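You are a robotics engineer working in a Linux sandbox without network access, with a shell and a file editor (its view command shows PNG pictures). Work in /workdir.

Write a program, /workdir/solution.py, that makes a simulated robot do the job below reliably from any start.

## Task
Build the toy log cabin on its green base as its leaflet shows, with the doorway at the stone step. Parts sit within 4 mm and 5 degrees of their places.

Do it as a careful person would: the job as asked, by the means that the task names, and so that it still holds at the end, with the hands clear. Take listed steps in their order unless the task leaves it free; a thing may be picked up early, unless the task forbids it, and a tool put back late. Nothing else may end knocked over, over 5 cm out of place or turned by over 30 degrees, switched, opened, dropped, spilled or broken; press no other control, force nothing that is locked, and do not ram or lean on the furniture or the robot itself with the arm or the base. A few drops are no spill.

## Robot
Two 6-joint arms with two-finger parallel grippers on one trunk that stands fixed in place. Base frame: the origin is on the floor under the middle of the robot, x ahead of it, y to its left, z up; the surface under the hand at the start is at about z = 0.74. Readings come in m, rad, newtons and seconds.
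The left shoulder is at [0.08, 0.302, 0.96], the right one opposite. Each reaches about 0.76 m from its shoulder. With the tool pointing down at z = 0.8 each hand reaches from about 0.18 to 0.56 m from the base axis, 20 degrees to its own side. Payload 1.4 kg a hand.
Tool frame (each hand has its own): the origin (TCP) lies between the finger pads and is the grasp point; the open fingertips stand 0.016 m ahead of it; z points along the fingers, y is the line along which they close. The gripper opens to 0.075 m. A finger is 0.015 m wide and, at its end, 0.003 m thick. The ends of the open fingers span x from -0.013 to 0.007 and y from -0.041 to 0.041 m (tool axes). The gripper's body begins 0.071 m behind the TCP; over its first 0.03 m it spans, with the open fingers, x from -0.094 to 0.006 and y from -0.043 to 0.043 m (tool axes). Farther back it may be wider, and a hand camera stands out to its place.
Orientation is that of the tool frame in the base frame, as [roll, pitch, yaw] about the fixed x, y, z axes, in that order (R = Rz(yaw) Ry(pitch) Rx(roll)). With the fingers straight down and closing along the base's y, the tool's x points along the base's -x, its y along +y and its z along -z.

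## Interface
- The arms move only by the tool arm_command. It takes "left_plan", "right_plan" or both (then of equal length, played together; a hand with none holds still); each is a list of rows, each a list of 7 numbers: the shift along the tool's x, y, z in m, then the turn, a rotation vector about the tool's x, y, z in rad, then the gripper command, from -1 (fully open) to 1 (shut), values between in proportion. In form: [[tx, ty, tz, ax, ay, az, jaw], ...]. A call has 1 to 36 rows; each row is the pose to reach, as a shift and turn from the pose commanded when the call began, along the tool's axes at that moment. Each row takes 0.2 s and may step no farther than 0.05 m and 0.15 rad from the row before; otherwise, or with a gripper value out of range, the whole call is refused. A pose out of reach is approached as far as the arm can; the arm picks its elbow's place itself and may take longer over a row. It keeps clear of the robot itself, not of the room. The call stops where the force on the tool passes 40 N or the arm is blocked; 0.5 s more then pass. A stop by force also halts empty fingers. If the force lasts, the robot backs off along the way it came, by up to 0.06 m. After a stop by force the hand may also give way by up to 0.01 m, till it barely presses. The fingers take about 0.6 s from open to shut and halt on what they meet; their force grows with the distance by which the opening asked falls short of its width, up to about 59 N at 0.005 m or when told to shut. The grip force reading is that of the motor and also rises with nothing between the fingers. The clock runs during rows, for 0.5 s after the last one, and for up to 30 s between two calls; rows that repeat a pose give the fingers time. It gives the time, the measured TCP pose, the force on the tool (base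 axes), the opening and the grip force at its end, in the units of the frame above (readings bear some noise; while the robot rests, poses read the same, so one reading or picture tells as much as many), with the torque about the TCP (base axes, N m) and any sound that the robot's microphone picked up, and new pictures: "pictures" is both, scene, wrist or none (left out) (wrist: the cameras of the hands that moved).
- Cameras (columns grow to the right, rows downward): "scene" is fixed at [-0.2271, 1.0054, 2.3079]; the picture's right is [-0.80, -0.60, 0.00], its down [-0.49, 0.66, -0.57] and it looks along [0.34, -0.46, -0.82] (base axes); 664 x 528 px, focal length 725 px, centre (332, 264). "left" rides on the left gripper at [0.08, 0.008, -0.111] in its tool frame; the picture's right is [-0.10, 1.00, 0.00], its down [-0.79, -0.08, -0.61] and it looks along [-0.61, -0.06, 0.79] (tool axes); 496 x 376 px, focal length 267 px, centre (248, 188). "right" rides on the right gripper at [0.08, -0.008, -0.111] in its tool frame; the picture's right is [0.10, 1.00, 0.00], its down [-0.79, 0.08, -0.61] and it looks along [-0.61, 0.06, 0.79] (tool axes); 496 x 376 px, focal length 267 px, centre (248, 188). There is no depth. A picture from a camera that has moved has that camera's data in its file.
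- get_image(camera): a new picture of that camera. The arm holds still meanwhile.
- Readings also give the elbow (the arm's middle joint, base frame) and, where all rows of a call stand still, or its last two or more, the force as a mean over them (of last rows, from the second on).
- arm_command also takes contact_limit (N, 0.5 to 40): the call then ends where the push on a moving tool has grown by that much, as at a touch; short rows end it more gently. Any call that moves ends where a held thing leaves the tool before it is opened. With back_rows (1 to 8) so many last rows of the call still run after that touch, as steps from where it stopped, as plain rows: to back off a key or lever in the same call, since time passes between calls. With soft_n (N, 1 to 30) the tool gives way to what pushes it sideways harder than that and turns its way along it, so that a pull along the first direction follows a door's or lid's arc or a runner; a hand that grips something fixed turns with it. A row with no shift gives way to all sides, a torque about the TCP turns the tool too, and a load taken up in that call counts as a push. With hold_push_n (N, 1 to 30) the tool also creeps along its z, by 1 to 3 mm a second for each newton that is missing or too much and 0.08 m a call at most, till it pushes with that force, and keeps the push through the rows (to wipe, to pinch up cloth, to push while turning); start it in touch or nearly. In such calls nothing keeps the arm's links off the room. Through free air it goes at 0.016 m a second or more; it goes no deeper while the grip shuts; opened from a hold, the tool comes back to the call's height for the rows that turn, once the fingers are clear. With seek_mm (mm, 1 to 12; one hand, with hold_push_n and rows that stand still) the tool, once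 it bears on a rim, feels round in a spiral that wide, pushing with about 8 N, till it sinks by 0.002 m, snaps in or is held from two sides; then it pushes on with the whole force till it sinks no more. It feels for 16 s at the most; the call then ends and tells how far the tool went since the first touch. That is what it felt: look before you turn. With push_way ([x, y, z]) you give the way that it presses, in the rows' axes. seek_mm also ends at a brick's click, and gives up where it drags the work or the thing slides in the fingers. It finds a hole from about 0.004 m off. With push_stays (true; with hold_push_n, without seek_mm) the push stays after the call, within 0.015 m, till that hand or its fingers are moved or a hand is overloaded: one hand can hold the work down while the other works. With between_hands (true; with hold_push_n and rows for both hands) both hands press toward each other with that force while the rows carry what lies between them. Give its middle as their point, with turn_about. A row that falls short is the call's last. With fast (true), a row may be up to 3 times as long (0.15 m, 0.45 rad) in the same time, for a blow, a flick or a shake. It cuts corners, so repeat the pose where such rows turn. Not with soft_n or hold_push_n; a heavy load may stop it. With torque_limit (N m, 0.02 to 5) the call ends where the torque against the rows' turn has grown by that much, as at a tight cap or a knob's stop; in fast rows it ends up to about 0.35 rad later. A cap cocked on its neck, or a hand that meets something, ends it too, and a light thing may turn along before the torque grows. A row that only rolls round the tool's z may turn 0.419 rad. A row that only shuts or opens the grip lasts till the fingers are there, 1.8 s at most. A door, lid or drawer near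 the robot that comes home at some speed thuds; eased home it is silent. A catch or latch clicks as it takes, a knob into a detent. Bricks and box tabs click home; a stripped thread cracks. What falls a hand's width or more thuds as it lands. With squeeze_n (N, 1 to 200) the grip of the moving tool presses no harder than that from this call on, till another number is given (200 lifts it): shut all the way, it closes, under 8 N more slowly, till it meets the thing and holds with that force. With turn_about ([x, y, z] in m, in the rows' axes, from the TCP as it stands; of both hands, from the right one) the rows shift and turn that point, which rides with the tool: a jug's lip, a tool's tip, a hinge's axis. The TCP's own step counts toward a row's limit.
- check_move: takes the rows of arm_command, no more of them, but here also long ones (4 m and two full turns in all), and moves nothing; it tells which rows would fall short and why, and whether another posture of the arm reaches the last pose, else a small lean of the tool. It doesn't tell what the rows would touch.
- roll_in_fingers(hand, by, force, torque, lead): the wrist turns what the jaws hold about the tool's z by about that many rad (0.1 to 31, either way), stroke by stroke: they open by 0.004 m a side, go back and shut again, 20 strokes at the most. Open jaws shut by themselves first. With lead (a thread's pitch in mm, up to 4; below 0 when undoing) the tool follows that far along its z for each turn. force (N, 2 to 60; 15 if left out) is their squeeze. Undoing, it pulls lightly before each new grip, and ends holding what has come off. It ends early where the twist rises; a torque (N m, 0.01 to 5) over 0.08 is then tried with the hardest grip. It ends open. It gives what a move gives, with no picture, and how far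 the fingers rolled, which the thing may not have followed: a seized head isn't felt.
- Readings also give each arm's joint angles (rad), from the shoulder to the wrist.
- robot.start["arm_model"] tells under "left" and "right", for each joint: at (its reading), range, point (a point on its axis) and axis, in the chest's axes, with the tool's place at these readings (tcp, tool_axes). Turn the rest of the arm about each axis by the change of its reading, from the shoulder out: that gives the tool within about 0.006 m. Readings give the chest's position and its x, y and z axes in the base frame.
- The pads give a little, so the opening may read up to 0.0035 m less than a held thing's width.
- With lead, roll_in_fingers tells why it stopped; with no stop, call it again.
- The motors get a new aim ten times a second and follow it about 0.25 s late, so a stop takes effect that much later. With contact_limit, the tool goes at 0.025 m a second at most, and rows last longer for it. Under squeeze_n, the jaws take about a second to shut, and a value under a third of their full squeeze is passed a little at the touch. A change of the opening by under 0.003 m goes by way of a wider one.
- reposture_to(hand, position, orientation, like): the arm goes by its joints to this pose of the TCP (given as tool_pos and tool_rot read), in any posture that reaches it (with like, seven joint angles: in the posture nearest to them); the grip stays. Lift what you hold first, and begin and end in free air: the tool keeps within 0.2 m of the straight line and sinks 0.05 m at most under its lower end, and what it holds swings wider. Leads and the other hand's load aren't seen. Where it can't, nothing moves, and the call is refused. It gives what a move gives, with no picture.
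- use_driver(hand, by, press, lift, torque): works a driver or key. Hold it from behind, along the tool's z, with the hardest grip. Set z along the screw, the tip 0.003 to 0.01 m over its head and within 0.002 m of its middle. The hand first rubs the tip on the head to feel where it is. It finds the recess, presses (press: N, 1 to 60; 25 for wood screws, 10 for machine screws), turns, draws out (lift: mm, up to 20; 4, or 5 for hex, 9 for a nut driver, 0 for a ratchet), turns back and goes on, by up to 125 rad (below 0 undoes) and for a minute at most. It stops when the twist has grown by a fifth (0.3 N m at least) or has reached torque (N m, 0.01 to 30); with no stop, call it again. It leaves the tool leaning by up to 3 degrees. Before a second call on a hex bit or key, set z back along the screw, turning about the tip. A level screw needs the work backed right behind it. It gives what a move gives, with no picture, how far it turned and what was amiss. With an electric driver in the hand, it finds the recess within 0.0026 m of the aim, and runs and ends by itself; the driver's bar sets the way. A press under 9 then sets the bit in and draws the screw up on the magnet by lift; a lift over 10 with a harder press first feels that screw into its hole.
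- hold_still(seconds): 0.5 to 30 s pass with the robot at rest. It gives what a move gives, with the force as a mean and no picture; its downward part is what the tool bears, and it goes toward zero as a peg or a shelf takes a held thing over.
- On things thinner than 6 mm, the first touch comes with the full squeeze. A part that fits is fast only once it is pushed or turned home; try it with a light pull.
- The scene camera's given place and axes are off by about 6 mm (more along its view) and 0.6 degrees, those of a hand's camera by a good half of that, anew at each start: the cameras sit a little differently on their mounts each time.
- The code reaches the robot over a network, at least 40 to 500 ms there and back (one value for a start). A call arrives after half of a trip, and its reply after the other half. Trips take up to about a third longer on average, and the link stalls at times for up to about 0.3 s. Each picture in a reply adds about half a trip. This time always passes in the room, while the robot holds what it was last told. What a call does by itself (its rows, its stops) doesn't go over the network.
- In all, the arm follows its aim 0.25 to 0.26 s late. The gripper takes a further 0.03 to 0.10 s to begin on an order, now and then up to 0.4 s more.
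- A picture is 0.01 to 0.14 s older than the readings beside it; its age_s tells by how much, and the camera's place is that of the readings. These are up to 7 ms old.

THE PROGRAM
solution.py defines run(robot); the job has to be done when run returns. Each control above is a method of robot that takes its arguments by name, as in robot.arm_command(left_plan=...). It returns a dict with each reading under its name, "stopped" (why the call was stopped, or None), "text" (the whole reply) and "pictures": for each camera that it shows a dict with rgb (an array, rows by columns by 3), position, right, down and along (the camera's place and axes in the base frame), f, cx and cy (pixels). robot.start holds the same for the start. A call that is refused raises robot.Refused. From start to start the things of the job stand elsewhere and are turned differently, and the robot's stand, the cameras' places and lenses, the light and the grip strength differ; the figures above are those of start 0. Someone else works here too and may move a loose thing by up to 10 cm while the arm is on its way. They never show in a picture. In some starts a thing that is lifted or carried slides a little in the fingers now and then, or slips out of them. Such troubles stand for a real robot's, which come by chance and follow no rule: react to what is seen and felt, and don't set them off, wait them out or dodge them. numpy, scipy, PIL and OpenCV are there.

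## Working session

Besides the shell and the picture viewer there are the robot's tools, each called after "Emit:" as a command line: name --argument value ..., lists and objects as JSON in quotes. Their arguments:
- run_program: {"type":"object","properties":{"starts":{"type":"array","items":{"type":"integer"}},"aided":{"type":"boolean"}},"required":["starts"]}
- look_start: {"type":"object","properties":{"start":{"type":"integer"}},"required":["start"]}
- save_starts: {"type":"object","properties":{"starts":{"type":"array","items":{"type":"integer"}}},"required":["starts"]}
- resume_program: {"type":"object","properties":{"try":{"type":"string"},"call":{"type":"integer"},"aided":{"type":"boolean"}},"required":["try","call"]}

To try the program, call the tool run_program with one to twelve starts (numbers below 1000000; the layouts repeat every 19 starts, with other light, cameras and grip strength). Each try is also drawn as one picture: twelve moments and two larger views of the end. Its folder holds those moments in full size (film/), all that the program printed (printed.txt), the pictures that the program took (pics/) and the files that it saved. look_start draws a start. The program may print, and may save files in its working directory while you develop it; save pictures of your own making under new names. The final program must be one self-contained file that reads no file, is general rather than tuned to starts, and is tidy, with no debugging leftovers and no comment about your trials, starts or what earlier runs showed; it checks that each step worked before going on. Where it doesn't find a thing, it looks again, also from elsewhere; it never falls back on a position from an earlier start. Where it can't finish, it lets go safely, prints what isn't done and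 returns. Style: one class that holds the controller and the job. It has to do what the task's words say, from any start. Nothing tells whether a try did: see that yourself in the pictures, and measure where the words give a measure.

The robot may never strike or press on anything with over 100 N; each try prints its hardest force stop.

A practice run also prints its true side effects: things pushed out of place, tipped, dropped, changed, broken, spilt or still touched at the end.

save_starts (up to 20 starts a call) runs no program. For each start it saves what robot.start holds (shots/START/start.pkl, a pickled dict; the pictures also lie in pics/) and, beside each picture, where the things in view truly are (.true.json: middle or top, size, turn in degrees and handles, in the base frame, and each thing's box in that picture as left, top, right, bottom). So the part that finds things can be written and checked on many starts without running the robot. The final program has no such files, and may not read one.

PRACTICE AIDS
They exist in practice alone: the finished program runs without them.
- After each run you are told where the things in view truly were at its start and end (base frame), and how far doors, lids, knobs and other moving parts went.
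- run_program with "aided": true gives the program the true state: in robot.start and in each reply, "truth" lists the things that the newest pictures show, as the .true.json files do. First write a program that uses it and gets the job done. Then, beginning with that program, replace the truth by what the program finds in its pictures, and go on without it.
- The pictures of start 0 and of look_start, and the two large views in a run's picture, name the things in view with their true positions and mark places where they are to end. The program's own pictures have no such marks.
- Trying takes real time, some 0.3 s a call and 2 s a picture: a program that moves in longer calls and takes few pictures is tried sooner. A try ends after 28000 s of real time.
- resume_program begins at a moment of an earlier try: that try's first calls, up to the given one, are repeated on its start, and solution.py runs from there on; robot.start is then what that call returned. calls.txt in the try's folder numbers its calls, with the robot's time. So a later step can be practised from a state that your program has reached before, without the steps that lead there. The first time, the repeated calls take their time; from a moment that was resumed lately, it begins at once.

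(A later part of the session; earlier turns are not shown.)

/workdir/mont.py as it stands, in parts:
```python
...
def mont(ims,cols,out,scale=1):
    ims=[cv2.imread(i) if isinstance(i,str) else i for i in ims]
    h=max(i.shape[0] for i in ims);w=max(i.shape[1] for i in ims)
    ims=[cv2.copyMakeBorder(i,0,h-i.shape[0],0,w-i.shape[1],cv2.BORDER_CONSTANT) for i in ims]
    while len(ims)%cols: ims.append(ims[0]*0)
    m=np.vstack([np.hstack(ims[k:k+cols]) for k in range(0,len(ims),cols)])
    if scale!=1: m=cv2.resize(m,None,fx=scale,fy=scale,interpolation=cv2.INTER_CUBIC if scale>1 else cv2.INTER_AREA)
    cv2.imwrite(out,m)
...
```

```bash
cd /workdir && cat src/h_survey.py src/i_plan.py src/j_work.py src/z_run.py
```

```text
    # Finding the parts.

    def best_view(self, interest):
        """The arm and hand pose whose picture would show most of the cells of interest."""
        cells = np.arange(len(CELLS)).reshape(len(CELL_X), -1)[::4, ::4].ravel()
        x, y, yaw, lean = np.array(list(product((0.25, 0.33, 0.41, 0.49), np.arange(-0.06, 0.5, 0.08),
                                                range(-90, 91, 30), (-10, 5, 20, 35)))).T
        views = []
        for arm in self.arms:
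            hands = hand_pose(np.c_[x, y * arm.side, 0.955 + lean * MM], yaw * arm.side, lean)
            if arm.views is None:
                angles, reached = self.solve(arm, hands)
                arm.views = 1.0 * (reached & (self.room(arm, angles, OPEN, self.obstacles()) > 0.02))
            usable = np.flatnonzero(arm.views)
            hands = hands[usable]
            cameras = hands @ self.local(arm.camera)
            points = carry(inv(cameras), CELLS[cells])
            right, down = np.moveaxis(points[..., :2] / np.maximum(points[..., 2:], 0.01), -1, 0)
            worth = np.clip((0.85 - abs(right)) * 5, 0, 1) * np.clip((0.27 - abs(down + 0.39)) * 8, 0, 1)
            worth *= (cameras[:, :1, 3] > 0.32) | (CELLS[cells, 0] > 0.24)
            scores = worth * np.clip((0.55 - norm(points, axis=-1)) * 6, 0, 1) @ interest[cells]
            scores *= (0.8 if arm.parked else 1) * (1 - 0.3 * norm(hands[:, :3, 3] - self.place(arm.hand)[:3, 3], axis=1))
            scores *= arm.views[usable]
            views.append((scores.max(), arm, hands[scores.argmax()], usable[scores.argmax()]))
        score, arm, hand, best = max(views, key=lambda view: view[0])
        arm.views[(np.hypot(x - x[best], y - y[best]) < 0.09) & (yaw == yaw[best])] *= 0.5
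        return score, arm, hand

    def look_at(self, arm, point, yaw, lean, distance, focus=None):
        """Looks at a point from a given side, if there is room for that."""
        hand = hand_pose((0, 0, 0), yaw * arm.side, lean)
        hand[:3, 3] = point - carry(hand @ self.local(arm.camera), np.array([[0, -0.3, 0.95]]) * distance)[0]
        hand[2, 3] = max(hand[2, 3], point[2] + 0.1)
        angles = self.solve(arm, hand)[0]
        if self.room(arm, angles[None], OPEN, self.obstacles())[0] > 0.015:
            arm.opening = OPEN
            self.travel(arm, self.hand_at(arm, angles), focus=focus)

    def search(self, enough=np.inf):
        """Looks where there is most to see, till all parts are known and no view is worth enough."""
        for _ in range(30):
            kinds = [part.kind for part in self.parts]
            missing = any(kinds.count(kind) < sum(seat.kind == kind for seat in SEATS) for kind in KINDS)
            if not missing and enough == np.inf:
                break
            score, arm, hand = self.best_view(self.interest)
            self.note('survey', round(score), len(kinds))  # DEV
            if score < (1 if missing else enough):
                break
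            arm.opening = OPEN
            self.travel(arm, hand)
        self.searched = True

    def survey(self):
        """Looks round till the base, the leaflet and all parts are known."""
        for arm in self.arms:
            self.fit_fingers(arm, self.robot.start['pictures'][arm.name])
        spots = [(0.41, 0.02), (0.5, -0.05), (0.32, 0.05), (0.42, -0.12), (0.45, 0.15)]
        for arm, yaw, spot in product(self.arms, (-10, -70), spots):
            if self.base is None:
                self.look_at(arm, np.array([*spot, TABLE_Z]), yaw, 10, 0.35)
        if self.base is None:
            raise GiveUp('the base was not found')
        for arm in sorted(self.arms, key=lambda arm: arm.parked):
            for side in ((-80, 5, 0.28), (15, 15, 0.28)):
                self.look_at(arm, self.place(self.base)[:3, 3] + 0.02 * UP, *side)
        self.search(40)
        self.map_room()
        self.seats = sorted(SEATS, key=lambda seat: (seat.step, -(self.place(self.base) @ seat.place)[0, 3]))

    def map_room(self):
        """Takes the leaflet's place and the table's sides from the map."""
        score, place = leaflet_place(self.table)
        if score > 0.4:
            self.fixtures[1] = (SHAPES['leaflet'], place)
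        free = (self.table > 0).reshape(len(CELL_X), -1).sum(0) > 20
        self.sides = CELL_Y[free][[0, -1]]
        self.note('room', round(score, 2), place[:2, 3], round(np.arctan2(place[1, 0], place[0, 0]) / DEG), self.sides)  # DEV

    # Planning.

    def rate(self, arm, part, places, obstacles, among, picking=False):
        """The cost of some of the grips on a part, at each of these places and in each of its turns."""
        tools, entries, rises, openings, swings = (
            grip_values(part.kind, name) for name in ('tool', 'entry', 'rise', 'opening', 'swings'))
        places = (places[:, None] @ part.solid.symmetries)[:, :, None]
        costs = np.zeros((*places.shape[:2], len(tools))) + np.where(among, 0, np.inf)
        if picking:
            chosen = np.isfinite(costs) & swings
            swung = carry_balls((places @ entries @ inv(tools))[chosen], part_balls(part.solid))
            costs[chosen] = np.where(room_between(swung, obstacles + self.fixtures).min(1) > 0, 0, np.inf)
            tools = entries
        low = places @ tools
        for hands in (low, pose(way_out(low) * (rises[:, None] + 0.01)) @ low):
            angles, chosen = np.zeros((*costs.shape, 6)), np.isfinite(costs)
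            angles[chosen], reached = self.solve(arm, hands[chosen])
            costs[chosen] += np.where(reached, (np.maximum(0.9 - angles[chosen, 2], 0) / 0.4) ** 2, np.inf)
            for opening in np.unique(openings[np.isfinite(costs).any((0, 1))]):
                chosen = np.isfinite(costs) & (openings == opening)
                room = self.room(arm, angles[chosen], opening, obstacles, loaded=False)
                costs[chosen] += np.where(room > MM, (np.maximum(0.006 - room, 0) / 0.003) ** 2, np.inf)
        chosen = np.isfinite(costs)
        costs[chosen] += 2 * (room_between(carry_balls(hands[chosen], SIGHT), self.fixtures).min(1) < 0)
        return costs

    def rate_pick(self, arm, part, among, seat=None):
        """The cost of the grips on a part where it lies, now or when a seat's turn has come."""
        costs = self.rate(arm, part, self.place(part)[None], self.obstacles(part, seat), among, picking=True)[0]
        return costs + grip_values(part.kind, 'cost') + part.failures[arm]

    def rate_put(self, arm, part, seat, among):
        goal = self.place(self.base) @ seat.place
        costs = self.rate(arm, part, goal[None], self.obstacles(part, seat), among)[0]
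        return costs + grip_values(part.kind, 'doubt') + 2 * self.setbacks[seat, arm]

    def best_move(self, arm, part, here, there, **target):
        """The cheapest way to take a part to a seat or a spot, given the costs of the grips at both ends."""
        costs = here[:, None] + there
        first, second, index = np.unravel_index(costs.argmin(), costs.shape)
        turn, grip = part.solid.symmetries[first], Record(**vars(grips_for(part.kind)[index]))
        grip.tool, grip.entry = turn @ grip.tool, turn @ grip.entry
        choice = np.full(here.shape, False)
        choice[first, index] = True
        return Record(cost=costs.min(), arm=arm, part=part, grip=grip, choice=choice,
                      turn=part.solid.symmetries[second] @ inv(turn), **target)

    def free_spots(self, part):
        """Places on the table, in reach of an arm, where a part has room all round."""
        x, y, yaw = np.array(list(product(np.arange(0.27, 0.6, 0.04), np.arange(-0.4, 0.45, 0.04),
                                          range(0, 180, 30)))).T
        spots = pose(np.c_[x, y, 0 * x + TABLE_Z - part.solid.low[2]]) @ turned('z', yaw)
        balls = carry_balls(spots, part_balls(part.solid))
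        room = room_between(balls, self.obstacles(part) + self.fixtures).min(1)
        cells = ((balls[..., :2] - CELLS[0, :2]) / CELL).round().astype(int)
        free = grown(self.table.reshape(len(CELL_X), -1) >= 0, -4)[cells[..., 0], cells[..., 1]].all(1)
        chosen = np.flatnonzero(free & (room > 0.012) & (np.hypot(x - 0.06, abs(y) - 0.3) < 0.52))
        return spots[self.random.permutation(chosen)[:150]]

    def relays(self, part, seat, picks):
        """Moves that set a part down on a free spot; their cost includes the way on to its seat."""
        def cheapest(costs):
            return np.isfinite(costs.min(0)) & (costs.min(0) <= np.sort(costs.min(0))[9])

        spots, onward, moves = self.free_spots(part), [], []
        for arm in self.arms:
            puts = self.rate_put(arm, part, seat, ~grip_values(part.kind, 'swings')) + grip_values(part.kind, 'cost')
            costs = self.rate(arm, part, spots, self.obstacles(part, seat), cheapest(puts))
            onward.append((costs + puts.min(0)).min((1, 2)))
        for arm, here in picks.items():
            costs = self.rate(arm, part, spots, self.obstacles(part), cheapest(here))
            for spot, there, rest in zip(spots, costs, np.min(onward, 0)):
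                detour = 3 + 2 * norm((spot - self.place(part))[:2, 3]) + min(rest, 40)
                moves.append(self.best_move(arm, part, here, there + detour, seat=None, spot=spot))
        return moves

    def plan(self, seat, parts, straight=True):
        """The best move toward a seat: straight there if that is allowed, or first to a spot."""
        moves = []
        for limit in (4, np.inf):
            among = grip_values(seat.kind, 'cost') < limit
            picks = {part: {arm: self.rate_pick(arm, part, among) for arm in self.arms} for part in parts}
            for arm in self.arms if straight else ():
                puts = self.rate_put(arm, parts[0], seat, among)
                moves += [self.best_move(arm, part, picks[part][arm], puts, seat=seat) for part in parts]
            if any(move.cost < 7 for move in moves):
                break
        else:
            part = min(parts, key=lambda part: np.min(list(picks[part].values())))
            moves += self.relays(part, seat, picks[part])
        return cheapest_of(moves)

    def last_seat(self, part):
        return [seat for seat in self.seats if seat.kind == part.kind][-1]

    def is_endangered(self, part):
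        """Whether the growing cabin will make a loose part much harder to pick up than it is now."""
        def ease(limit, seat=None):
            return min(self.rate_pick(arm, part, grip_values(part.kind, 'cost') < limit, seat).min()
                       for arm in self.arms)

        part.handy = part.handy or part.moves > 0 or ease(3, self.last_seat(part)) < 5
        return not part.handy and ease(np.inf, self.last_seat(part)) > ease(np.inf) + 4

    def next_move(self, seat):
        """What to do for an open seat: clear what lies on it, save parts from being walled in, or fill it."""
        for part in sorted((part for part in self.parts if part.seat), key=lambda part: -part.seat.step):
            if part.seat.step > seat.step:
                return self.plan(part.seat, [part], straight=False)
        for part in self.loose():
            if part.kind != seat.kind and self.is_endangered(part):
                move = self.plan(self.last_seat(part), [part], straight=False)
                if move:
                    return move
        parts = [part for part in self.parts if part.seat is seat] or self.loose(seat.kind)
        move = self.plan(seat, parts)
        balls = np.array([carry_balls(self.place(part), part_balls(part.solid)) for part in parts])
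        gaps = {part: room_between(balls, [(part.solid, self.place(part))]).min()
                for part in self.loose() if part not in parts}
        for part in sorted(gaps, key=gaps.get):
            if move is None and gaps[part] < 0.04:
                move = self.plan(self.last_seat(part), [part], straight=False)
        return move

    def seat_place(self, seat):
        """A seat's pose on the base, shifted with the parts that it rests on."""
        points, shifts = carry(seat.place, seat.bearings), np.zeros(seat.bearings.shape)
        for below in self.parts:
            if below.seat and below.seat.step < seat.step:
                inside = np.max([depth_in(hull, carry(inv(below.due), points)) for hull in below.solid.hulls], 0)
                shifts[inside > -MM] = (carry(self.local(below) @ inv(below.due), points) - points)[inside > -MM]
        shifts -= np.clip(shifts, -seat.slack, seat.slack)
        span = points[-1] - points[0]
        yaw = np.cross(span, shifts[-1] - shifts[0])[2] / (span @ span + 1e-9)
        return pose(points.mean(0) + shifts.mean(0), yaw * UP) @ pose(-points.mean(0)) @ seat.place

    # Handling the parts.

    def pick(self, arm, part, grip):
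        """Grips a part and lifts it. Gives up if the part is not as it was seen before."""
        def above(height):
            return lambda: pose(way_out(self.place(part) @ grip.entry) * height) @ self.place(part) @ grip.entry

        def in_place():
            return part in self.parts and part.support > 0.3 and self.has_room(arm, above(0)(), part)

        arm.opening, part.support, part.expected = grip.opening, 0, 0.7
        if not self.travel(arm, above(grip.rise + 0.015)(), focus=part):
            return False
        rough = np.diag(1 / spread(7, 4, 7, 3, 3, 3))
        if not (in_place() and self.steer(arm, arm.hand, above(grip.rise + 0.013), rough, part) < 1.8 and in_place()):
            return False
        fine = np.diag(1 / spread(2.5, 2, 1.5, 2, 2.5, 2))
        self.settle(arm, arm.hand, above(0)(), fine, 5)
        if self.misfit(arm.hand, above(0)(), fine) > 2:
            return False
        self.hand_over(part, arm.hand)
        arm.held, part.seat, part.seated, part.grip = part, None, False, grip
        self.set_fingers(arm, 0)
        self.note('gripped', round(arm.width / MM, 1), 'of', grip.width / MM)  # DEV
        if not grip.least < arm.width < grip.width + 0.003:
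            self.let_go(arm, None)
            self.back_off(arm, way_out(self.place(arm.hand)), grip.rise + 0.015, part)
            return False

        # The pads square the part up; along them it stays as it was seen, and there it may slide.
        across = abs(grip.tool[:2, 1]).argmax()
        part.sliding = np.array([across == 1, across == 0, True, across == 0 or grip.rounded, across == 1, False])
        part.play = np.where(part.sliding, spread(1, 1, 0.6, 1.2, 1, 1), spread(0.4, 0.4, 0.4, 0.6, 0.6, 0.6))
        seen = twist_to(inv(grip.entry), self.local(part))
        self.reset(part, arm.hand, moved(inv(grip.tool), seen * part.sliding), part.play)
        part.expected = 0.7
        self.back_off(arm, self.place(part)[:3, 2], 0.035, part)
        return True

    def back_off(self, arm, way, distance, focus=None):
        hands = pose(np.outer((0.3, 1), way * distance)) @ self.place(arm.hand)
        self.drive(arm, self.solve(arm, hands)[0], 2 * CREEP, focus=focus)

    def let_go(self, arm, parent):
        part, arm.held = arm.held, None
        self.hand_over(part, parent)
        part.expected = 0.7
        self.set_fingers(arm, min(part.grip.opening, part.grip.width + 0.012))

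    def press(self, arm, part, height):
        """Lowers a held part by the shoulder alone, a little firmer each time, till it is this low."""
        for firmness in (0.001, 0.003, 0.005):
            place = self.place(part)
            if place[2, 3] > height:
                rise = place[2, :3] @ self.joint_twists(arm, part)[:3, 1]
                turn = SHOULDER * (height - firmness - place[2, 3]) / rise
                self.drive(arm, [self.true_angles(arm) + turn], CREEP, look=False, free=False)

    def look_after_push(self, arm):
        self.loosen(self.base, spread(0.3, 0.3, 0, 0, 0, 0.1))
        for part in self.parts:
            self.loosen(part, JOLT * (part.parent is self.base))
        self.relax(arm, focus=arm.held)

    def lower(self, arm, part, goal, stages, tolerance):
        """Lines a held part up so that the shoulder's arc leads it past each rim, and lowers it."""
        upright = levelling(goal())
        for hover, rim, depth in stages:
            arc = self.joint_twists(arm, part)[:, 1]
            arc /= (upright @ arc)[2]
            shear = np.eye(6) - np.outer(upright @ arc - np.eye(6)[2], np.eye(6)[2])
            if self.steer(arm, part, lambda: moved(pose(rim * UP) @ goal(), arc * (hover - rim)),
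                          shear @ upright / tolerance[:, None], part) > 4:
                break
            self.press(arm, part, goal()[2, 3] + depth)
            self.look_after_push(arm)
            self.note('lower', twist_to(goal(), self.place(part)) / UNIT, round(part.support, 2))  # DEV
            if self.place(part)[2, 3] > goal()[2, 3] + depth + MM:
                break
            tolerance = np.maximum(tolerance, spread(0.7, 0.7, 0, 0, 0, 0.5))

    def centre(self, arm, part, due):
        """Shifts a held part that is down, and with it the parts below, toward the middle of their slack."""
        tolerance = np.maximum(2 * FINE[part.kind] * [0, 0, 0, 1, 1, 1], spread(1.2, 1.2, 1, 0, 0, 1))
        for _ in range(3):
            place, upright = self.place(part), levelling(self.place(part))
            miss = upright @ twist_to(place, self.place(self.base) @ due) * [1, 1, 0, 0, 0, 1]
            goal, gauge = moved(place, inv(upright) @ miss), upright / tolerance[:, None]
            self.note('centre', miss / UNIT)  # DEV
            if self.misfit(part, goal, gauge) < 1 or not self.nudge(arm, part, goal, gauge, 0.25):
                break
            self.look_after_push(arm)

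    def put(self, move):
        """Sets a held part into its seat, or down on a spot of the table. Lets go once it is down."""
        arm, part, seat = move.arm, move.part, move.seat
        stages, bearings = (seat.stages, seat.bearings) if seat else (np.array([(8, 0, 0.8)]) * MM, np.zeros((1, 3)))
        tolerance = FINE[part.kind] * (1 if seat else [4, 4, 2, 1.5, 1.5, 4])

        def goal(aside=np.zeros(6)):
            return moved((self.place(self.base) @ self.seat_place(seat) if seat else move.spot) @ move.turn, aside)

        def hover():
            return pose((stages[0, 0] + 0.01) * UP) @ goal()

        def is_down(margin):
            miss = carry(self.place(part), bearings) - carry(goal(), bearings)
            return miss[:, 2].max() < margin and (not seat or abs(miss).max() < 0.005)

        aside, misses = np.zeros(6), []
        for attempt in range(9):
            if attempt == 0 or self.apart(part, hover()):
                hand = hover() @ inv(self.local(part))
                if (attempt and not self.has_room(arm, hand)) or not self.travel(arm, hand, focus=part):
                    return False
            if seat and (self.base.lost or part.support < 0.15):
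                return False
            self.lower(arm, part, lambda: goal(aside), stages, tolerance)
            if is_down(0.0036 if attempt else 0.0026):
                if seat:
                    self.centre(arm, part, seat.place @ move.turn)
                self.release(move, goal())
                return True
            held, camera = (inv(level(goal(), 0)) @ [self.place(part), self.place(arm.camera)])[:, :3, 3]
            misses.append(held[:2])
            aside[:2] = next_aim(misses, 2.2 * FINE[part.kind][:2], unit(held - camera)[:2])
            self.note('aim', misses[-1] / MM, aside[:2] / MM)  # DEV
            self.back_off(arm, UP, max(hover()[2, 3] - 0.008 - self.place(part)[2, 3], 0.003), part)
        return False

    def release(self, move, goal):
        """Opens the fingers, draws them back, and sees where the part has come to rest."""
        arm, part, seat = move.arm, move.part, move.seat
        self.let_go(arm, self.base if seat else None)
        part.moves, part.failures = part.moves + 1, defaultdict(float)
        if seat:
            part.seat, part.due = seat, seat.place @ move.turn
            rest = self.seat_place(seat) @ move.turn
            slid = np.clip(twist_to(rest, self.local(part)), -KNOCK, KNOCK) * [1, 1, 0, 0, 0, 1]
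            self.reset(part, self.base, moved(rest, slid), np.zeros(6))
            self.doubt(self.neighbours(seat))
        else:
            self.reset(part, None, level(self.place(part), goal[2, 3]), spread(2, 2, 0.2, 1, 0.2, 2))
        self.back_off(arm, way_out(self.place(arm.hand)), part.grip.rise + 0.012, part)

    def set_aside(self, move):
        """Frees the hand of a part that would not go down where it was meant to."""
        for _ in range(2):
            picks = {move.arm: np.where(move.choice, 0, np.inf)}
            aside = cheapest_of(self.relays(move.part, move.seat or self.last_seat(move.part), picks))
            if aside and self.put(aside):
                return
        raise GiveUp(f'a {move.part.kind} could not be set down')

    # Checking the cabin.

    def ends_step(self, seat):
        return seat is [other for other in self.seats if other.step == seat.step][-1]

    def neighbours(self, seat):
        """The parts to check once a seat is filled: its step's when that is whole, at the end the roof's too."""
        step = [other for other in self.seats if other.step == seat.step and self.ends_step(seat)]
        return [part for part in self.parts if part.seat in (self.seats[-3:] if seat is self.seats[-1] else [seat, *step])]

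    def doubt(self, parts):
        for part in parts:
            self.loosen(part, KNOCK)
            part.support = 0

    def is_seated(self, part):
        """Whether a part lies in its seat. If so, the filter is told that it lies flat there."""
        seat = part.seat
        rest = self.seat_place(seat) @ inv(seat.place) @ part.due
        heights = (carry(inv(rest) @ self.local(part), seat.bearings) - seat.bearings)[:, 2]
        miss = twist_to(part.due, self.local(part))
        self.note('seated', part.kind, miss / UNIT, heights / MM, round(part.support, 2))  # DEV
        if heights.max() > 0.0027 or norm(miss[:3]) > 0.0037 or norm(miss[3:]) > 4.5 * DEG:
            return False
        self.assume(self.base, part, rest, spread(5, 5, 0.3, 0.7, 0.3 if len(heights) > 1 else 1, 5))
        return True

    def inspect(self, arm, parts, sides=1):
        """Looks at parts till each has shown well in its seat from so many sides, or twice out of it."""
        verdicts = {part: [True] * bool(part.support > 0.5 and self.is_seated(part)) for part in parts}
        across = self.place(arm.hand)[:2, 1]
        facing = np.arctan2(-across[0], across[1]) * arm.side / DEG
        for part, yaw in product(parts, sorted((-60, 10, -110), key=lambda yaw: abs(yaw - facing) < 35)):
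            unsure = [each for each in parts if sum(verdicts[each]) < sides and verdicts[each].count(False) < 2]
            if part in unsure:
                self.doubt(unsure)
                part.expected = 0.7
                self.look_at(arm, self.place(part)[:3, 3], yaw, 10, 0.2, part)
                for each in unsure:
                    if each.support > (0.4 if each is part else 0.6):
                        verdicts[each].append(self.is_seated(each))
        for part in parts:
            part.seated = verdicts[part][-1:] == [True]
            if not verdicts[part]:
                self.forget(part)

    # The job.

    def open_seats(self):
        return [seat for seat in self.seats if not any(part.seat is seat and part.seated for part in self.parts)]

    def carry_out(self, move):
        arm, part, seat = move.arm, move.part, move.seat
        self.note('plan', part.kind, arm.name, round(move.cost, 1), self.place(part)[:2, 3], move.grip.label, 'seat %d' % self.seats.index(seat) if seat else move.spot[:2, 3])  # DEV
        try:
            if not self.pick(arm, part, move.grip):
                part.failures[arm] += 2 * move.choice
            elif not self.put(move):
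                self.set_aside(move)
                self.setbacks[seat, arm] += 1
                below = [other for other in self.parts if other.seat and seat and other.seat.step == seat.step - 1]
                self.doubt(below)
                self.inspect(arm, below)
            elif seat:
                self.inspect(arm, self.neighbours(seat), 1 + self.ends_step(seat))
        except Slipped:
            self.note('SLIPPED')  # DEV
            self.let_go(arm, None)
            self.forget(part)
            self.back_off(arm, UP, 0.04)

    def build(self):
        tries = Counter()
        while self.open_seats():
            seat = self.open_seats()[0]
            self.checkpoint(seat)  # DEV
            tries[seat] += 1
            if tries[seat] > 16:
                raise GiveUp(f'a {seat.kind} could not be seated')
            if not self.searched:
                self.search()
            if self.loose(seat.kind) or any(part.seat is seat for part in self.parts):
                move = self.next_move(seat)
                if move is None:
                    raise GiveUp(f'no {seat.kind} is in reach')
                self.carry_out(move)
            else:
                tries[seat] += 4
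                self.rouse(1)

    def clear_hands(self):
        """Lowers what a hand still holds till it rests, lets go, and takes both hands away."""
        for arm in self.arms:
            if arm.held:
                with suppress(Slipped):
                    self.press(arm, arm.held, self.place(arm.held)[2, 3] - 0.02)
                self.let_go(arm, None)
                self.back_off(arm, UP, 0.05)
        for arm in sorted(self.arms, key=lambda arm: arm.parked):
            self.park(arm)

    def run(self):
        try:
            if self.base is not None:  # DEV
                self.survey = lambda: None  # DEV
            self.survey()
            self.build()
        except (GiveUp, self.robot.Refused) as reason:
            print(f'Not finished: {reason}. Not in place:', ', '.join(seat.kind for seat in self.open_seats()))
        with suppress(GiveUp, self.robot.Refused):
            self.clear_hands()


def run(robot):
    CabinBuilder(robot).run()
```

```bash
cd /workdir && cat src/dev.py load.py build.sh; head -120 runs/017_start2/log.txt | cut -c1-260
```

```text
# ---- development hooks ----
import io, os, pickle, time, traceback, types
UNIT = spread(1, 1, 1, 1, 1, 1)
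np.set_printoptions(precision=1, suppress=True, linewidth=200)


def draw(rgb, s, k=2):
    im = cv2.resize(rgb[..., ::-1].astype(np.uint8), None, fx=k, fy=k, interpolation=cv2.INTER_CUBIC)
    for p, f, c in zip(s.pixels, s.found, s.edges.coloured):
        cv2.circle(im, tuple(((p * k - .5) * 8).astype(int).tolist()), 6, ((0, 255, 0) if c else (255, 255, 0)) if f else ((0, 0, 255) if c else (255, 0, 255)), -1, cv2.LINE_AA, 3)
    return im


class Saver(pickle.Pickler):
    def persistent_id(self, o):
        if o is Record: return ('R',)
        if isinstance(o, Record):
            for k, v in SHAPES.items():
                if o is v: return ('S', k)
            for i, v in enumerate(SEATS):
                if o is v: return ('T', i)


class Loader(pickle.Unpickler):
    def persistent_load(self, p):
        return {'R': lambda: Record, 'S': lambda: SHAPES[p[1]], 'T': lambda: SEATS[p[1]], 'B': lambda: SHAPES['robot'], 'U': lambda: SHAPES['unseen']}[p[0]]()


class Spy:
    def __init__(s, robot): s.r, s.start, s.Refused, s.calls, s.last, s.log = robot, robot.start, robot.Refused, 0, robot.start, []
    def __getattr__(s, name):
        def call(**kw):
            r = getattr(s.r, name)(**kw); s.calls += 1
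            if name != 'check_move': s.last = r
            s.log.append((s.calls, name, kw, {k: v for k, v in r.items() if k not in ('pictures',)}))
            return r
        return call


class Dev(CabinBuilder):
    n = 0; lines = None; saving = True; quiet = True
    def note(self, *a):
        def f(x):
            if isinstance(x, list) and x and isinstance(x[0], tuple): return ' '.join('%s:%s%s' % (y[0][:3], y[1], '/%s' % y[2] if y[2] > .03 else '') for y in x)
            if isinstance(x, np.ndarray) and x.shape == (2,): return str(x.round(3).tolist())
            return str(x)
        line = 'c%d p%d ' % (getattr(self.robot, 'calls', 0), self.n) + ' '.join(map(f, a))
        if self.lines is not None: self.lines.append(line)
        if self.saving: open('live.txt', 'a').write(line + '\n')
        if not self.quiet: print(line)
    def state(self):
        return {k: (v.astype(np.float32) if k in ('table', 'interest') else v) for k, v in vars(self).items() if k not in ('robot', 'shown', 'first', 'last_view', 'lines', 'quiet', 'saving', 'survey')}
    def dump(self, name, *more):
        with open(name, 'wb') as f: Saver(f).dump((self.state(), *more))
    def checkpoint(self, seat):
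        if self.saving: self.dump('st/seat%02d_c%d.pkl' % (self.seats.index(seat), self.robot.calls))
    def match(self, *a):
        r = super().match(*a)
        if getattr(self, 'first', None) is None: self.first = self.shown
        return r
    def observe(self, arm, picture, focus=None):
        self.n += 1; self.first = None
        if self.saving:
            p = dict(picture); p['rgb'] = cv2.imencode('.png', p['rgb'])[1]
            self.dump('st/%03d.pkl' % self.n, arm, p, focus)
        before = self.place(arm.hand); t = time.process_time()
        super().observe(arm, picture, focus)
        self.note('seen', arm.name, '%.1fs' % (time.process_time() - t), twist_to(before, self.place(arm.hand)) / UNIT, *(['held', twist_to(arm.held.anchor, self.local(arm.held)) / UNIT] if arm.held else []))
        if self.saving and self.first is not None: cv2.imwrite('st/%03d.jpg' % self.n, draw(picture['rgb'], self.first)[:560])


def restore(path, robot=None):
    with open(path, 'rb') as f: state, *more = Loader(f).load()
    b = Dev.__new__(Dev); vars(b).update(state); b.robot = robot
    return b, *more


def run(robot):
    os.makedirs('st', exist_ok=True)
    spy = Spy(robot); pickle.dump({k: v for k, v in robot.start.items() if k != 'pictures'}, open('start.pkl', 'wb'))
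    if RESUME:
        b = restore(RESUME, spy)[0]; spy.calls = int(RESUME.split('_c')[-1][:-4])
    else: b = Dev(spy)
    b.lines = []; t = time.time()
    try: b.run()
    except Exception: print(traceback.format_exc()[-1500:])
    finally:
        open('log.txt', 'w').write('\n'.join(b.lines) + '\n'); b.dump('end.pkl'); pickle.dump(spy.log, open('calls.pkl', 'wb'))
        print('pictures', b.n, 'calls', spy.calls, 'clock', spy.last['clock'], 'real', round(time.time() - t), 'parts', len(b.parts))
import glob,pickle,time,sys
_src=''.join(open(f).read() for f in sorted(glob.glob('/workdir/src/[a-z]_*.py'))+['/workdir/src/dev.py'])
open('/tmp/prog.py','w').write(_src)
exec(compile(_src,'/tmp/prog.py','exec'))
from mont import mont
Dev.saving=False; Dev.quiet=False
PAL=np.array([(200,120,60),(0,200,0),(0,200,255),(0,70,150),(0,0,255),(128,128,128)],np.uint8)
def rundir(n): return '/workdir/runs/'+n if '_' in str(n) else glob.glob('/workdir/runs/%03d_*'%int(n))[0]
def picture(run,n):
    b,arm,p,focus=restore(rundir(run)+'/st/%03d.pkl'%n); p['rgb']=cv2.imdecode(p['rgb'],1); b.n-=1; return b,arm,p,focus
def crop(run,n,box,k,gamma=0.6):
    b,arm,p,f=picture(run,n); x0,y0,x1,y1=box
    im=(255*(p['rgb'][y0:y1,x0:x1,::-1]/255.)**gamma).astype(np.uint8)
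    return cv2.resize(im,None,fx=k,fy=k,interpolation=cv2.INTER_CUBIC)
#!/bin/bash
# build.sh dev [resume-state] | final
cd /workdir
if [ "$1" = final ]; then cat src/[a-z]_*.py | grep -v '# DEV$' > solution.py
else (cat src/[a-z]_*.py src/dev.py; echo "RESUME = '$2'"; cat src/extra.py 2>/dev/null) > solution.py; fi
python3 -m py_compile solution.py && wc -l solution.py
c0 p0 travel 27 2110
c1 p0 drive 7 [ 1 -1  1 -1 -1  1] [ -1.2  -1.5 -10.2  12.   -2.   -3. ] 
c1 p0 travel 1 0
c2 p0 drive 9 [ 1  1 -1 -1  1  1] [3.2 1.2 3.  3.  0.1 2.7] 
c2 p1 base 0.06
c2 p1 fit han:0.65 bas:0.69
c2 p1 new medium log 0.99 0.95 0
c2 p1 new medium log 0.99 0.95 0
c2 p1 seen left 1.6s [-11.1  -4.1  -1.7   1.2  -3.1  -0.5]
c2 p1 travel 1 0
c3 p1 drive 18 [-1  1 -1  1 -1 -1] [ 1.1 -1.7  2.9 -8.1  4.2  1.2] 
c3 p2 fit han:0.74 bas:0.93 med:0.99 med:0.97
c3 p2 seen left 0.5s [ 0.3  2.5  2.  -0.1 -0.4  1.6]
c3 p2 travel 1 0
c4 p2 drive 22 [ 1 -1  1 -1  1  1] [-3.5  0.9  3.8  2.7 -3.2 -4.1] 
c4 p3 fit han:0.66 bas:0.67 med:1.0
c4 p3 new long log 0.99 0.84 0
c4 p3 seen left 0.7s [-1.3 -0.2 -0.5  0.2 -0.5 -0.7]
c4 p3 travel 1 0
c5 p3 drive 14 [-1 -1  1  1 -1 -1] [ 2.4 -5.5 -8.3  5.   3.4  6.9] 
c5 p3 travel 27 200
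c6 p3 drive 24 [ 1  1 -1  1 -1 -1] [  7.1  -3.5  14.3 -14.3  -3.4   2. ] 
c6 p4 fit han:0.63 bas:0.85 lon:0.96
c6 p4 seen right 0.4s [ -5.2 -15.7   0.9   0.4   0.7  -2.2]
c6 p4 travel 1 0
c7 p4 drive 24 [ 1 -1  1 -1  1  1] [-3.2  7.7 -3.8  5.8  0.9 -4. ] 
c7 p5 fit han:0.73 bas:0.73 med:0.99 med:1.0 lon:0.97
c7 p5 new ridge beam 0.96 0.98 0
c7 p5 seen right 0.8s [-1.4 -3.7  4.3  1.3  0.8  0.8]
c7 p5 survey 352 4
c7 p5 travel 1 0
c8 p5 drive 10 [-1 -1  1  1  1  1] [-5.7 -8.8  5.8 -7.4  1.1 -6.3] 
c8 p6 fit han:0.89 bas:0.9 med:0.99
c8 p6 new medium log 0.99 0.99 0
c8 p6 new roof panel 0.94 0.99 0
c8 p6 new gable 0.85 0.99 0
c8 p6 new gable 0.88 0.99 0
c8 p6 seen right 1.3s [ 3.1 -0.  -2.5 -0.5  0.3  0.2]
c8 p6 survey 260 8
c8 p6 travel 1 0
c9 p6 drive 9 [-1  1  1  1 -1  1] [ 0.9 -0.5  0.1 -2.1  0.8 -7.6] 
c9 p7 fit han:0.92 med:0.98 med:1.0 med:0.99 roo:1.0 gab:0.99 gab:1.0
c9 p7 new medium log 0.99 0.98 0
c9 p7 seen right 0.7s [ 1.4  0.2 -0.4  0.1  0.3 -0.1]
c9 p7 survey 204 9
c9 p7 travel 1 0
c10 p7 drive 12 [ 1 -1  1 -1  1 -1] [-3.2  1.4 -2.1  6.4 -0.9 10.3] 
c10 p8 fit han:0.83 bas:1.0 med:0.99 med:0.9 med:1.0 roo:1.0 gab:0.99 gab:0.98 med:1.0
c10 p8 new roof panel 0.96 0.98 0
c10 p8 seen right 1.0s [ 0.2 -0.8  0.3  0.1  0.1  0.2]
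c10 p8 survey 193 10
c10 p8 travel 27 240
c11 p8 drive 11 [-1 -1  1 -1 -1 -1] [-2.4 -7.8  1.8  6.8 -0.2  4. ] 
c11 p8 travel 1 0
c12 p8 drive 6 [ 1 -1 -1 -1 -1 -1] [-5.2 -2.3 -8.8 19.7  3.5 -2.8] 
c12 p9 fit han:0.71 bas:0.33 lon:0.99 rid:1.0 roo:1.0 roo:0.2
c12 p9 new short log 0.98 0.99 0
c12 p9 new long log 0.99 0.97 0
c12 p9 new short log 0.99 0.98 0
c12 p9 new long log 0.99 0.99 0
c12 p9 new short log 1.0 0.99 0
c12 p9 new chimney 0.85 0.8 0
c12 p9 seen left 2.4s [-2.1  2.5 -3.9  0.4 -0.4 -0.1]
c12 p9 survey 211 16
c12 p9 travel 1 0
c13 p9 drive 9 [ 1 -1  1  1  1  1] [ 1.2 -7.6 -3.3 -2.4 -6.6  1.4] 
c13 p10 fit han:0.69 bas:0.26 lon:0.99 rid:0.98 sho:0.99 lon:0.98 sho:0.99 lon:0.99 sho:0.99 chi:0.92/0.14
c13 p10 new long log 0.99 0.98 0
c13 p10 new short log 1.0 0.98 0
c13 p10 seen left 1.1s [-0.7 -1.5 -0.8  0.4 -0.  -0.1]
c13 p10 survey 32 18
c13 p10 room 0.84 [0.73, 0.18] 0 [-0.58, 0.615]
c13 p10 plan long log left 1.2 [0.562, 0.28] (-12, 0, 0, 20, 8, 0) seat 0
c13 p10 travel 1 0
c14 p10 drive 22 [-1  1  1 -1 -1 -1] [-1.3  4.3  0.9  5.2  7.4 -3.4] 
c14 p11 fit han:0.81 bas:0.24/0.06 lon:0.93 rid:0.94 lon:0.62 lon:0.71 sho:0.99 lon:0.95
c14 p11 seen left 0.6s [-1.9  3.6 -1.6  0.3  0.3  0.3]
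c14 p11 miss [ 0.7 -1.7  1.5 -0.7 -0.5 -0.3] [ 0.1 -0.4  0.2 -0.2 -0.2 -0.1]
c14 p11 miss [ 0.7 -1.7  1.5 -0.7 -0.5 -0.3] [ 0.1 -0.4  0.2 -0.2 -0.2 -0.1]
c14 p11 miss [10.6 -1.4 29.6 -0.7 -0.5 -0.3] [ 4.2 -0.7 19.7 -0.3 -0.2 -0.2]
c15 p11 drive 6 [ 0  1  0 -1  0  1] [ 0.   1.1 -0.   7.4  0.   6.6] 
c15 p11 miss [-0.1  1.6 -0.2 -1.2 -0.5  0.8] [-0.   0.8 -0.1 -0.6 -0.2  0.4]
c15 p11 miss [-0.1  1.6 -0.2 -1.2 -0.5  0.8] [-0.   0.8 -0.1 -0.6 -0.2  0.4]
c16 p11 gripped 19.4 of 21.0
c17 p11 drive 5 [ 0 -1 -1  1  0  0] [  0.   -1.9   6.6 -12.2  -0.   -0. ] 
c17 p12 fit han:0.78 bas:0.28/0.07 lon:0.86 rid:0.95 lon:0.73 lon:0.77 sho:1.0 lon:0.95
c17 p12 seen left 0.6s [-0.5 -0.9 -1.3  0.2  0.  -0.2] held [-0.1  0.1  0.   0.5 -0.3 -0.1]
c17 p12 travel 1 0
c18 p12 drive 15 [ 1  1  1 -1  1  1] [ 2.  -5.5 29.9 -8.8 -2.  -3.7] 
c18 p13 fit han:0.59 bas:0.39 med:0.95/0.09 lon:0.86 roo:1.0 roo:1.0
c18 p13 seen left 0.7s [-1.  -0.7 -0.8 -0.4 -0.2  0.4] held [-0.2  0.1  0.1  0.5 -0.1 -0.1]
c18 p13 miss [-2.6 -8.1 -3.1 -0.9  0.3  0.5] [ -4.4 -12.8  -1.5  -0.4   0.6   1.1]
c18 p13 miss [-2.6 -8.1 -3.1 -0.9  0.3  0.5] [ -4.4 -12.8  -1.5  -0.4   0.6   1.1]
c19 p13 drive 2 [ 0  1  0 -1  1  1] [ 0.   2.2 -0.  16.6 -3.6 -1.1] 
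c19 p13 miss [-1.4 -4.1  1.7 -0.3  0.3  0.1] [-1.6 -5.2  0.9 -0.   0.2  0.3]
c20 p13 drive 2 [ 0  0  0 -1  1  0] [-0.   0.  -0.   2.3 -2.6 -0. ] 
c20 p13 miss [ 0.1 -0.7  0.8  0.5 -0.1  0.1] [ 0.4 -0.6  0.4  0.2 -0.1  0.3]
c21 p13 drive 1 [0 0 0 0 0 0] [ 0. -0.  0. -0. -0.  0.] 
c21 p14 fit han:0.62 bas:0.37 med:0.99/0.51 lon:0.94 roo:1.0 roo:1.0
c21 p14 seen left 0.5s [ 0.8 -0.1  0.2 -0.1  0.1 -0.2] held [-0.1  0.2  0.   0.5 -0.1 -0.1]
c21 p14 miss [-0.3 -1.1  1.2  0.5  0.  -0.1] [-0.2 -1.1  0.6  0.2 -0.  -0.2]
c21 p14 miss [-0.3 -1.1  1.2  0.5  0.  -0.1] [-0.2 -1.1  0.6  0.2 -0.  -0.2]
c22 p14 drive 2 [0 1 0 0 0 0] [-0.  -9.1 -0.   0.  -0.  -0. ] 
c23 p14 drive 2 [0 1 0 0 0 0] [ 0.  -7.1 -0.   0.   0.   0. ] 
c24 p14 drive 2 [0 1 0 0 0 0] [ 0.  -8.6 -0.   0.   0.   0. ] 
c25 p14 drive 1 [0 0 0 0 0 0] [-0. -0.  0. -0. -0. -0.] 
c25 p15 fit han:0.55 bas:0.37 lon:0.91 roo:1.0 roo:1.0
c25 p15 seen left 0.7s [-0.1  0.1 -0.3 -0.1  0.  -0. ] held [-0.2  0.2 -0.   0.5 -0.1 -0.1]
c25 p15 lower [ 0.4  1.2  1.7 -0.6 -0.1  0.2] 0.91
c25 p15 centre [-0.4 -1.2 -0.   0.   0.  -0.2]
c25 p15 miss [-0.4 -1.2 -0.  -0.   0.  -0.2] [-0.4 -1.   0.   0.   0.  -0.2]
c26 p15 drive 2 [ 0  0  0 -1  0 -1] [ 0.  -0.  -0.  -2.1  0.   3.9] 
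c27 p15 drive 1 [0 0 0 0 0 0] [ 0. -0.  0. -0.  0.  0.] 
c27 p16 fit han:0.6 bas:0.36 lon:0.89 roo:0.97 roo:1.0
c27 p16 seen left 0.8s [ 0.1  0.   0.2 -0.   0.   0.1] held [-0.2  0.2 -0.   0.5 -0.1 -0.1]
c27 p16 centre [ 0.2  0.4 -0.   0.  -0.   0. ]
c27 p16 miss [ 0.2  0.4  0.  -0.  -0.   0. ] [ 0.1  0.4 -0.   0.   0.   0. ]
c29 p16 drive 5 [ 1 -1 -1  1  1  1] [ -1.6  -5.8  -6.4 -12.5   2.1   2.2] 
c29 p17 fit han:0.58 bas:0.39 med:0.99 lon:0.92 roo:0.98 roo:0.83
c29 p17 seen left 0.8s [ 1.5 -0.4  0.1  0.2  0.1 -0.1]
```

```bash
cd /workdir && python3 -c "
from load import *
import cv2
ims=[cv2.imread('runs/017_start2/st/%03d.jpg'%n) for n in (1,2,3,8,9,10,11,13,17)]
mont(ims,3,'v/a.png',0.62)
"; grep -n "fit \|seen\|plan\|forget\|refit" runs/017_start2/log.txt | sed -n 36,110p | cut -c1-200
```

```text
122:c29 p17 plan short log left 0.2 [0.446, 0.387] (0, 0, 90, 0, 0, 0) seat 1
125:c30 p18 fit han:0.73 lon:0.9 sho:0.99 lon:1.0 chi:0.15/0.18 lon:0.75 sho:1.0
127:c30 p18 seen left 0.9s [ 3.5  1.7 -2.7 -0.2  0.6  0.3]
138:c34 p19 fit han:0.85 lon:0.89 sho:0.99 lon:0.95 chi:0.94/0.1 lon:0.76 sho:0.99
139:c34 p19 seen left 0.5s [ 0.3  0.3 -0.5 -0.1 -0.1  0. ] held [ 0.1  0.3  0.   0.3  0.1 -0.2]
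142:c35 p20 fit han:0.71 bas:0.26 lon:0.92 roo:0.95 lon:0.94 sho:0.99 lon:0.86
143:c35 p20 seen left 0.6s [-1.6 -1.5 -1.5 -0.1 -0.4  0.4] held [ 0.   0.3  0.2  0.3  0.1 -0.1]
153:c39 p21 fit han:0.71 bas:0.31 lon:0.79 roo:0.97 lon:0.97 sho:0.98 lon:0.86
154:c39 p21 seen left 0.7s [-0.8  1.2  0.4 -0.4 -0.1  0.1] held [-0.   0.3  0.2  0.3  0.1 -0.1]
160:c41 p22 fit han:0.71 bas:0.34 lon:0.79/0.06 roo:0.97 lon:0.95 sho:0.97 lon:0.89
161:c41 p22 seen left 0.8s [ 0.5 -0.8 -0.1  0.2  0.2 -0.1] held [-0.   0.3  0.2  0.4  0.1 -0.1]
167:c44 p23 fit han:0.7 bas:0.69 lon:0.99/0.17 lon:0.92 sho:0.97 lon:0.92
168:c44 p23 seen left 0.7s [-0.2 -0.2 -0.5  0.1  0.   0.1] held [-0.   0.3  0.1  0.4  0.1 -0.1]
173:c46 p24 fit han:0.73 bas:0.71 med:0.1/0.17 lon:0.98 roo:0.96 lon:0.95 sho:0.97 lon:0.91
174:c46 p24 seen left 1.5s [-0.9  0.7  0.5 -0.1 -0.1  0.1]
176:c46 p24 plan short log left 0.4 [0.356, 0.414] (0, 0, 90, 20, 0, 0) seat 2
179:c47 p25 fit han:0.78 bas:0.2/0.33 sho:0.99 lon:0.96 lon:0.95 lon:0.97 sho:0.95
180:c47 p25 seen left 1.3s [-2.  -1.3 -0.7  0.1 -0.3  0.2]
189:c50 p26 fit han:0.82 bas:0.21/0.27 sho:0.99 lon:1.0 lon:0.98 lon:0.98 sho:0.99
190:c50 p26 seen left 1.0s [ 0.1 -0.7  0.   0.1  0.1  0. ] held [-0.   0.1 -0.2  0.9 -0.3 -0.3]
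193:c51 p27 fit han:0.83 bas:0.26 med:0.19 med:0.28 lon:0.86/0.06 rid:0.91 roo:0.9 roo:0.88 sho:0.82 sho:0.98
194:c51 p27 seen left 1.7s [-0.9 -1.1 -1.9 -0.3 -0.2  0.7] held [-0.1  0.2  0.1  0.6 -0.4 -0.3]
200:c53 p28 fit han:0.77 bas:0.2 med:0.0 med:0.33 lon:0.86/0.05 rid:0.72 roo:0.97 roo:0.77 sho:0.58 sho:1.0
201:c53 p28 seen left 1.6s [-1.8  1.2  0.3 -0.1 -0.  -0.3] held [-0.   0.2  0.   0.5 -0.4 -0.4]
209:c56 p29 fit han:0.75 bas:0.46 med:0.07/0.11 med:0.15 lon:0.61/0.06 rid:0.87 roo:0.81 roo:0.51 sho:0.48 sho:0.99
210:c56 p29 seen left 1.7s [-0.5  0.   0.  -0.   0.  -0. ] held [-0.1  0.2  0.1  0.7 -0.4 -0.4]
216:c59 p30 fit han:0.62 bas:0.47 med:0.15 lon:0.66/0.04 rid:0.96 roo:0.31 sho:0.59 sho:0.91
217:c59 p30 seen left 1.3s [ 0.7  0.3 -0.4 -0.1  0.2  0.2] held [ 0.   0.2  0.1  0.5 -0.4 -0.3]
222:c61 p31 fit han:0.85 bas:0.45 med:0.13/0.09 med:0.22 lon:0.94/0.05 rid:0.89 roo:0.95 roo:0.89 sho:0.83 sho:0.96
223:c61 p31 seen left 1.4s [-0.2  0.2  0.4 -0.2 -0.2  0.1]
229:c62 p32 fit han:0.69 bas:0.82 med:0.51 med:0.4 lon:0.9 rid:0.0 med:0.85 roo:0.95 med:0.93 roo:0.96 sho:1.0 sho:0.99
231:c62 p32 seen left 2.0s [-0.3  2.3 -3.2 -0.3 -0.1  0.5]
235:c62 p32 plan medium log right 0.6 [0.383, -0.215] (-18, 0, 0, 20, 0, 0) seat 3
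240:c64 p33 fit han:0.72 bas:0.13 med:0.03/0.4 med:0.14 med:0.04/0.19 gab:0.06/0.22 gab:0.3/0.08 med:0.07 roo:0.45 sho:0.4/0.29
241:c64 p33 refit medium log 0.41 209.0 0.0 [ 1.3  0.7  0.   0.2  0.  -2.8]
242:c64 p33 refit medium log 0.42 212.0 209.0 [ 0.9  0.8  0.   0.2  0.  -2.8]
243:c64 p33 refit medium log 0.1 169.0 212.0 [-5.7  0.8  0.   0.2  0.  -2.7]
244:c64 p33 refit medium log 0.11 165.0 212.0 [ 6.6  0.5  0.   0.1 -0.  -2.9]
247:c64 p33 seen right 3.6s [-3.  -3.3  0.9  0.4  0.2  0.8]
253:c66 p34 fit han:0.81 bas:0.26 med:0.42 med:0.86 med:0.08/0.04 gab:0.64 gab:1.0 med:0.16 roo:0.92 sho:0.95/0.17
255:c66 p34 seen right 1.7s [-2.5  1.3  4.  -0.9  0.4 -0.1]
264:c69 p35 fit han:0.74 bas:0.11 med:0.97 med:0.25/0.04 med:0.02/0.14 gab:0.06/0.13 gab:0.29/0.07 med:0.16/0.08 roo:0.38 sho:0.49/0.09
265:c69 p35 seen right 1.5s [ 0.8 -1.2 -0.8  0.2  0.2  0.3] held [ 0.3  0.1  0.8 -0.1 -1.2 -0.2]
268:c70 p36 fit han:0.72 bas:0.09 med:0.95 lon:0.62/0.12 rid:1.0 roo:0.38 roo:0.68 lon:0.04/0.16 sho:0.09/0.05 lon:0.08/0.14 sho:0.98 sho:0.21/0.04
269:c70 p36 seen right 1.4s [ 5.9  3.7  0.8  0.4  0.2 -0. ] held [ 0.1  0.1  0.7 -0.1 -0.9 -0.3]
277:c73 p37 fit han:0.58 bas:0.2 med:0.95 lon:0.74/0.1 rid:0.26 roo:0.84 roo:0.37 lon:0.08/0.08 sho:0.89 lon:0.38 sho:0.55 sho:0.89
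278:c73 p37 seen right 1.4s [ 1.4  4.   0.2 -0.1 -0.4 -0.4] held [ 0.1  0.1  0.5 -0.  -0.8 -0.2]
290:c78 p38 fit han:0.56 bas:0.23 med:0.91 lon:0.79/0.11 rid:0.42 roo:0.89 roo:0.56 lon:0.08/0.14 sho:0.82 lon:0.33/0.06 sho:0.58 sho:0.87
291:c78 p38 seen right 2.0s [-0.4  0.8  0.2  0.  -0.1 -0.2] held [ 0.1  0.1  0.4 -0.  -0.8 -0.2]
296:c80 p39 fit han:0.52 bas:0.2 med:0.9 lon:0.98/0.1 rid:0.77 roo:0.63 roo:0.66 lon:0.06/0.22 sho:0.97 lon:0.09/0.13 sho:0.84 sho:0.98
297:c80 p39 forget long log
298:c80 p39 seen right 1.7s [-1.4 -0.9  0.3  0.2 -0.2 -0.2] held [ 0.   0.1  0.4  0.  -0.7 -0.1]
303:c82 p40 fit han:0.87 bas:0.01 med:0.04 lon:0.1/0.05 rid:0.51 roo:0.09 roo:0.08 sho:0.08 lon:0.03/0.17 sho:0.25 sho:0.06/0.06
304:c82 p40 refit base 0.36 248.0 67.0 [ 2.2  1.8  0.  -0.   0.   0.6]
305:c82 p40 refit base 0.22 244.0 248.0 [ 2.3  1.6  0.  -0.   0.   0.2]
306:c82 p40 refit base 0.03 163.0 248.0 [ 0.6  0.6  0.   0.   0.  -0.9]
307:c82 p40 refit base 0.27 239.0 248.0 [ 2.5  1.5  0.  -0.   0.   0.9]
308:c82 p40 refit medium log 0.93 180.0 68.0 [-1.3 -0.6  0.7  0.1  0.1 -0. ]
309:c82 p40 seen right 4.5s [-0.1  1.2  1.1 -0.2 -0.  -0.2]
316:c84 p41 fit han:0.53 bas:0.23/0.37 med:0.75/0.54 med:0.64/0.32 lon:0.66/0.85 rid:0.5 roo:0.47/0.97 gab:0.18/0.56 roo:0.52/0.42 sho:0.34 sho:0.7/0.43 lon:0.29/0.97 sho:0.74/0.84 chi:0.64/0.92 lon:0
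317:c84 p41 forget roof panel
318:c84 p41 forget gable
319:c84 p41 forget roof panel
320:c84 p41 forget long log
321:c84 p41 forget short log
322:c84 p41 forget chimney
323:c84 p41 forget long log
326:c84 p41 seen left 3.2s [  7.9 -20.4  30.3   0.8   0.   -1.5]
332:c86 p42 fit han:0.86 gab:0.1/0.99
333:c86 p42 forget gable
335:c86 p42 seen right 0.7s [ 1.1  0.1  2.2  0.1  0.4 -0. ]
339:c87 p43 fit han:0.85 bas:0.08/0.74 med:0.0 med:0.5/0.2 med:0.14/0.46 gab:0.46/0.75
340:c87 p43 forget medium log
341:c87 p43 forget medium log
342:c87 p43 forget medium log
```

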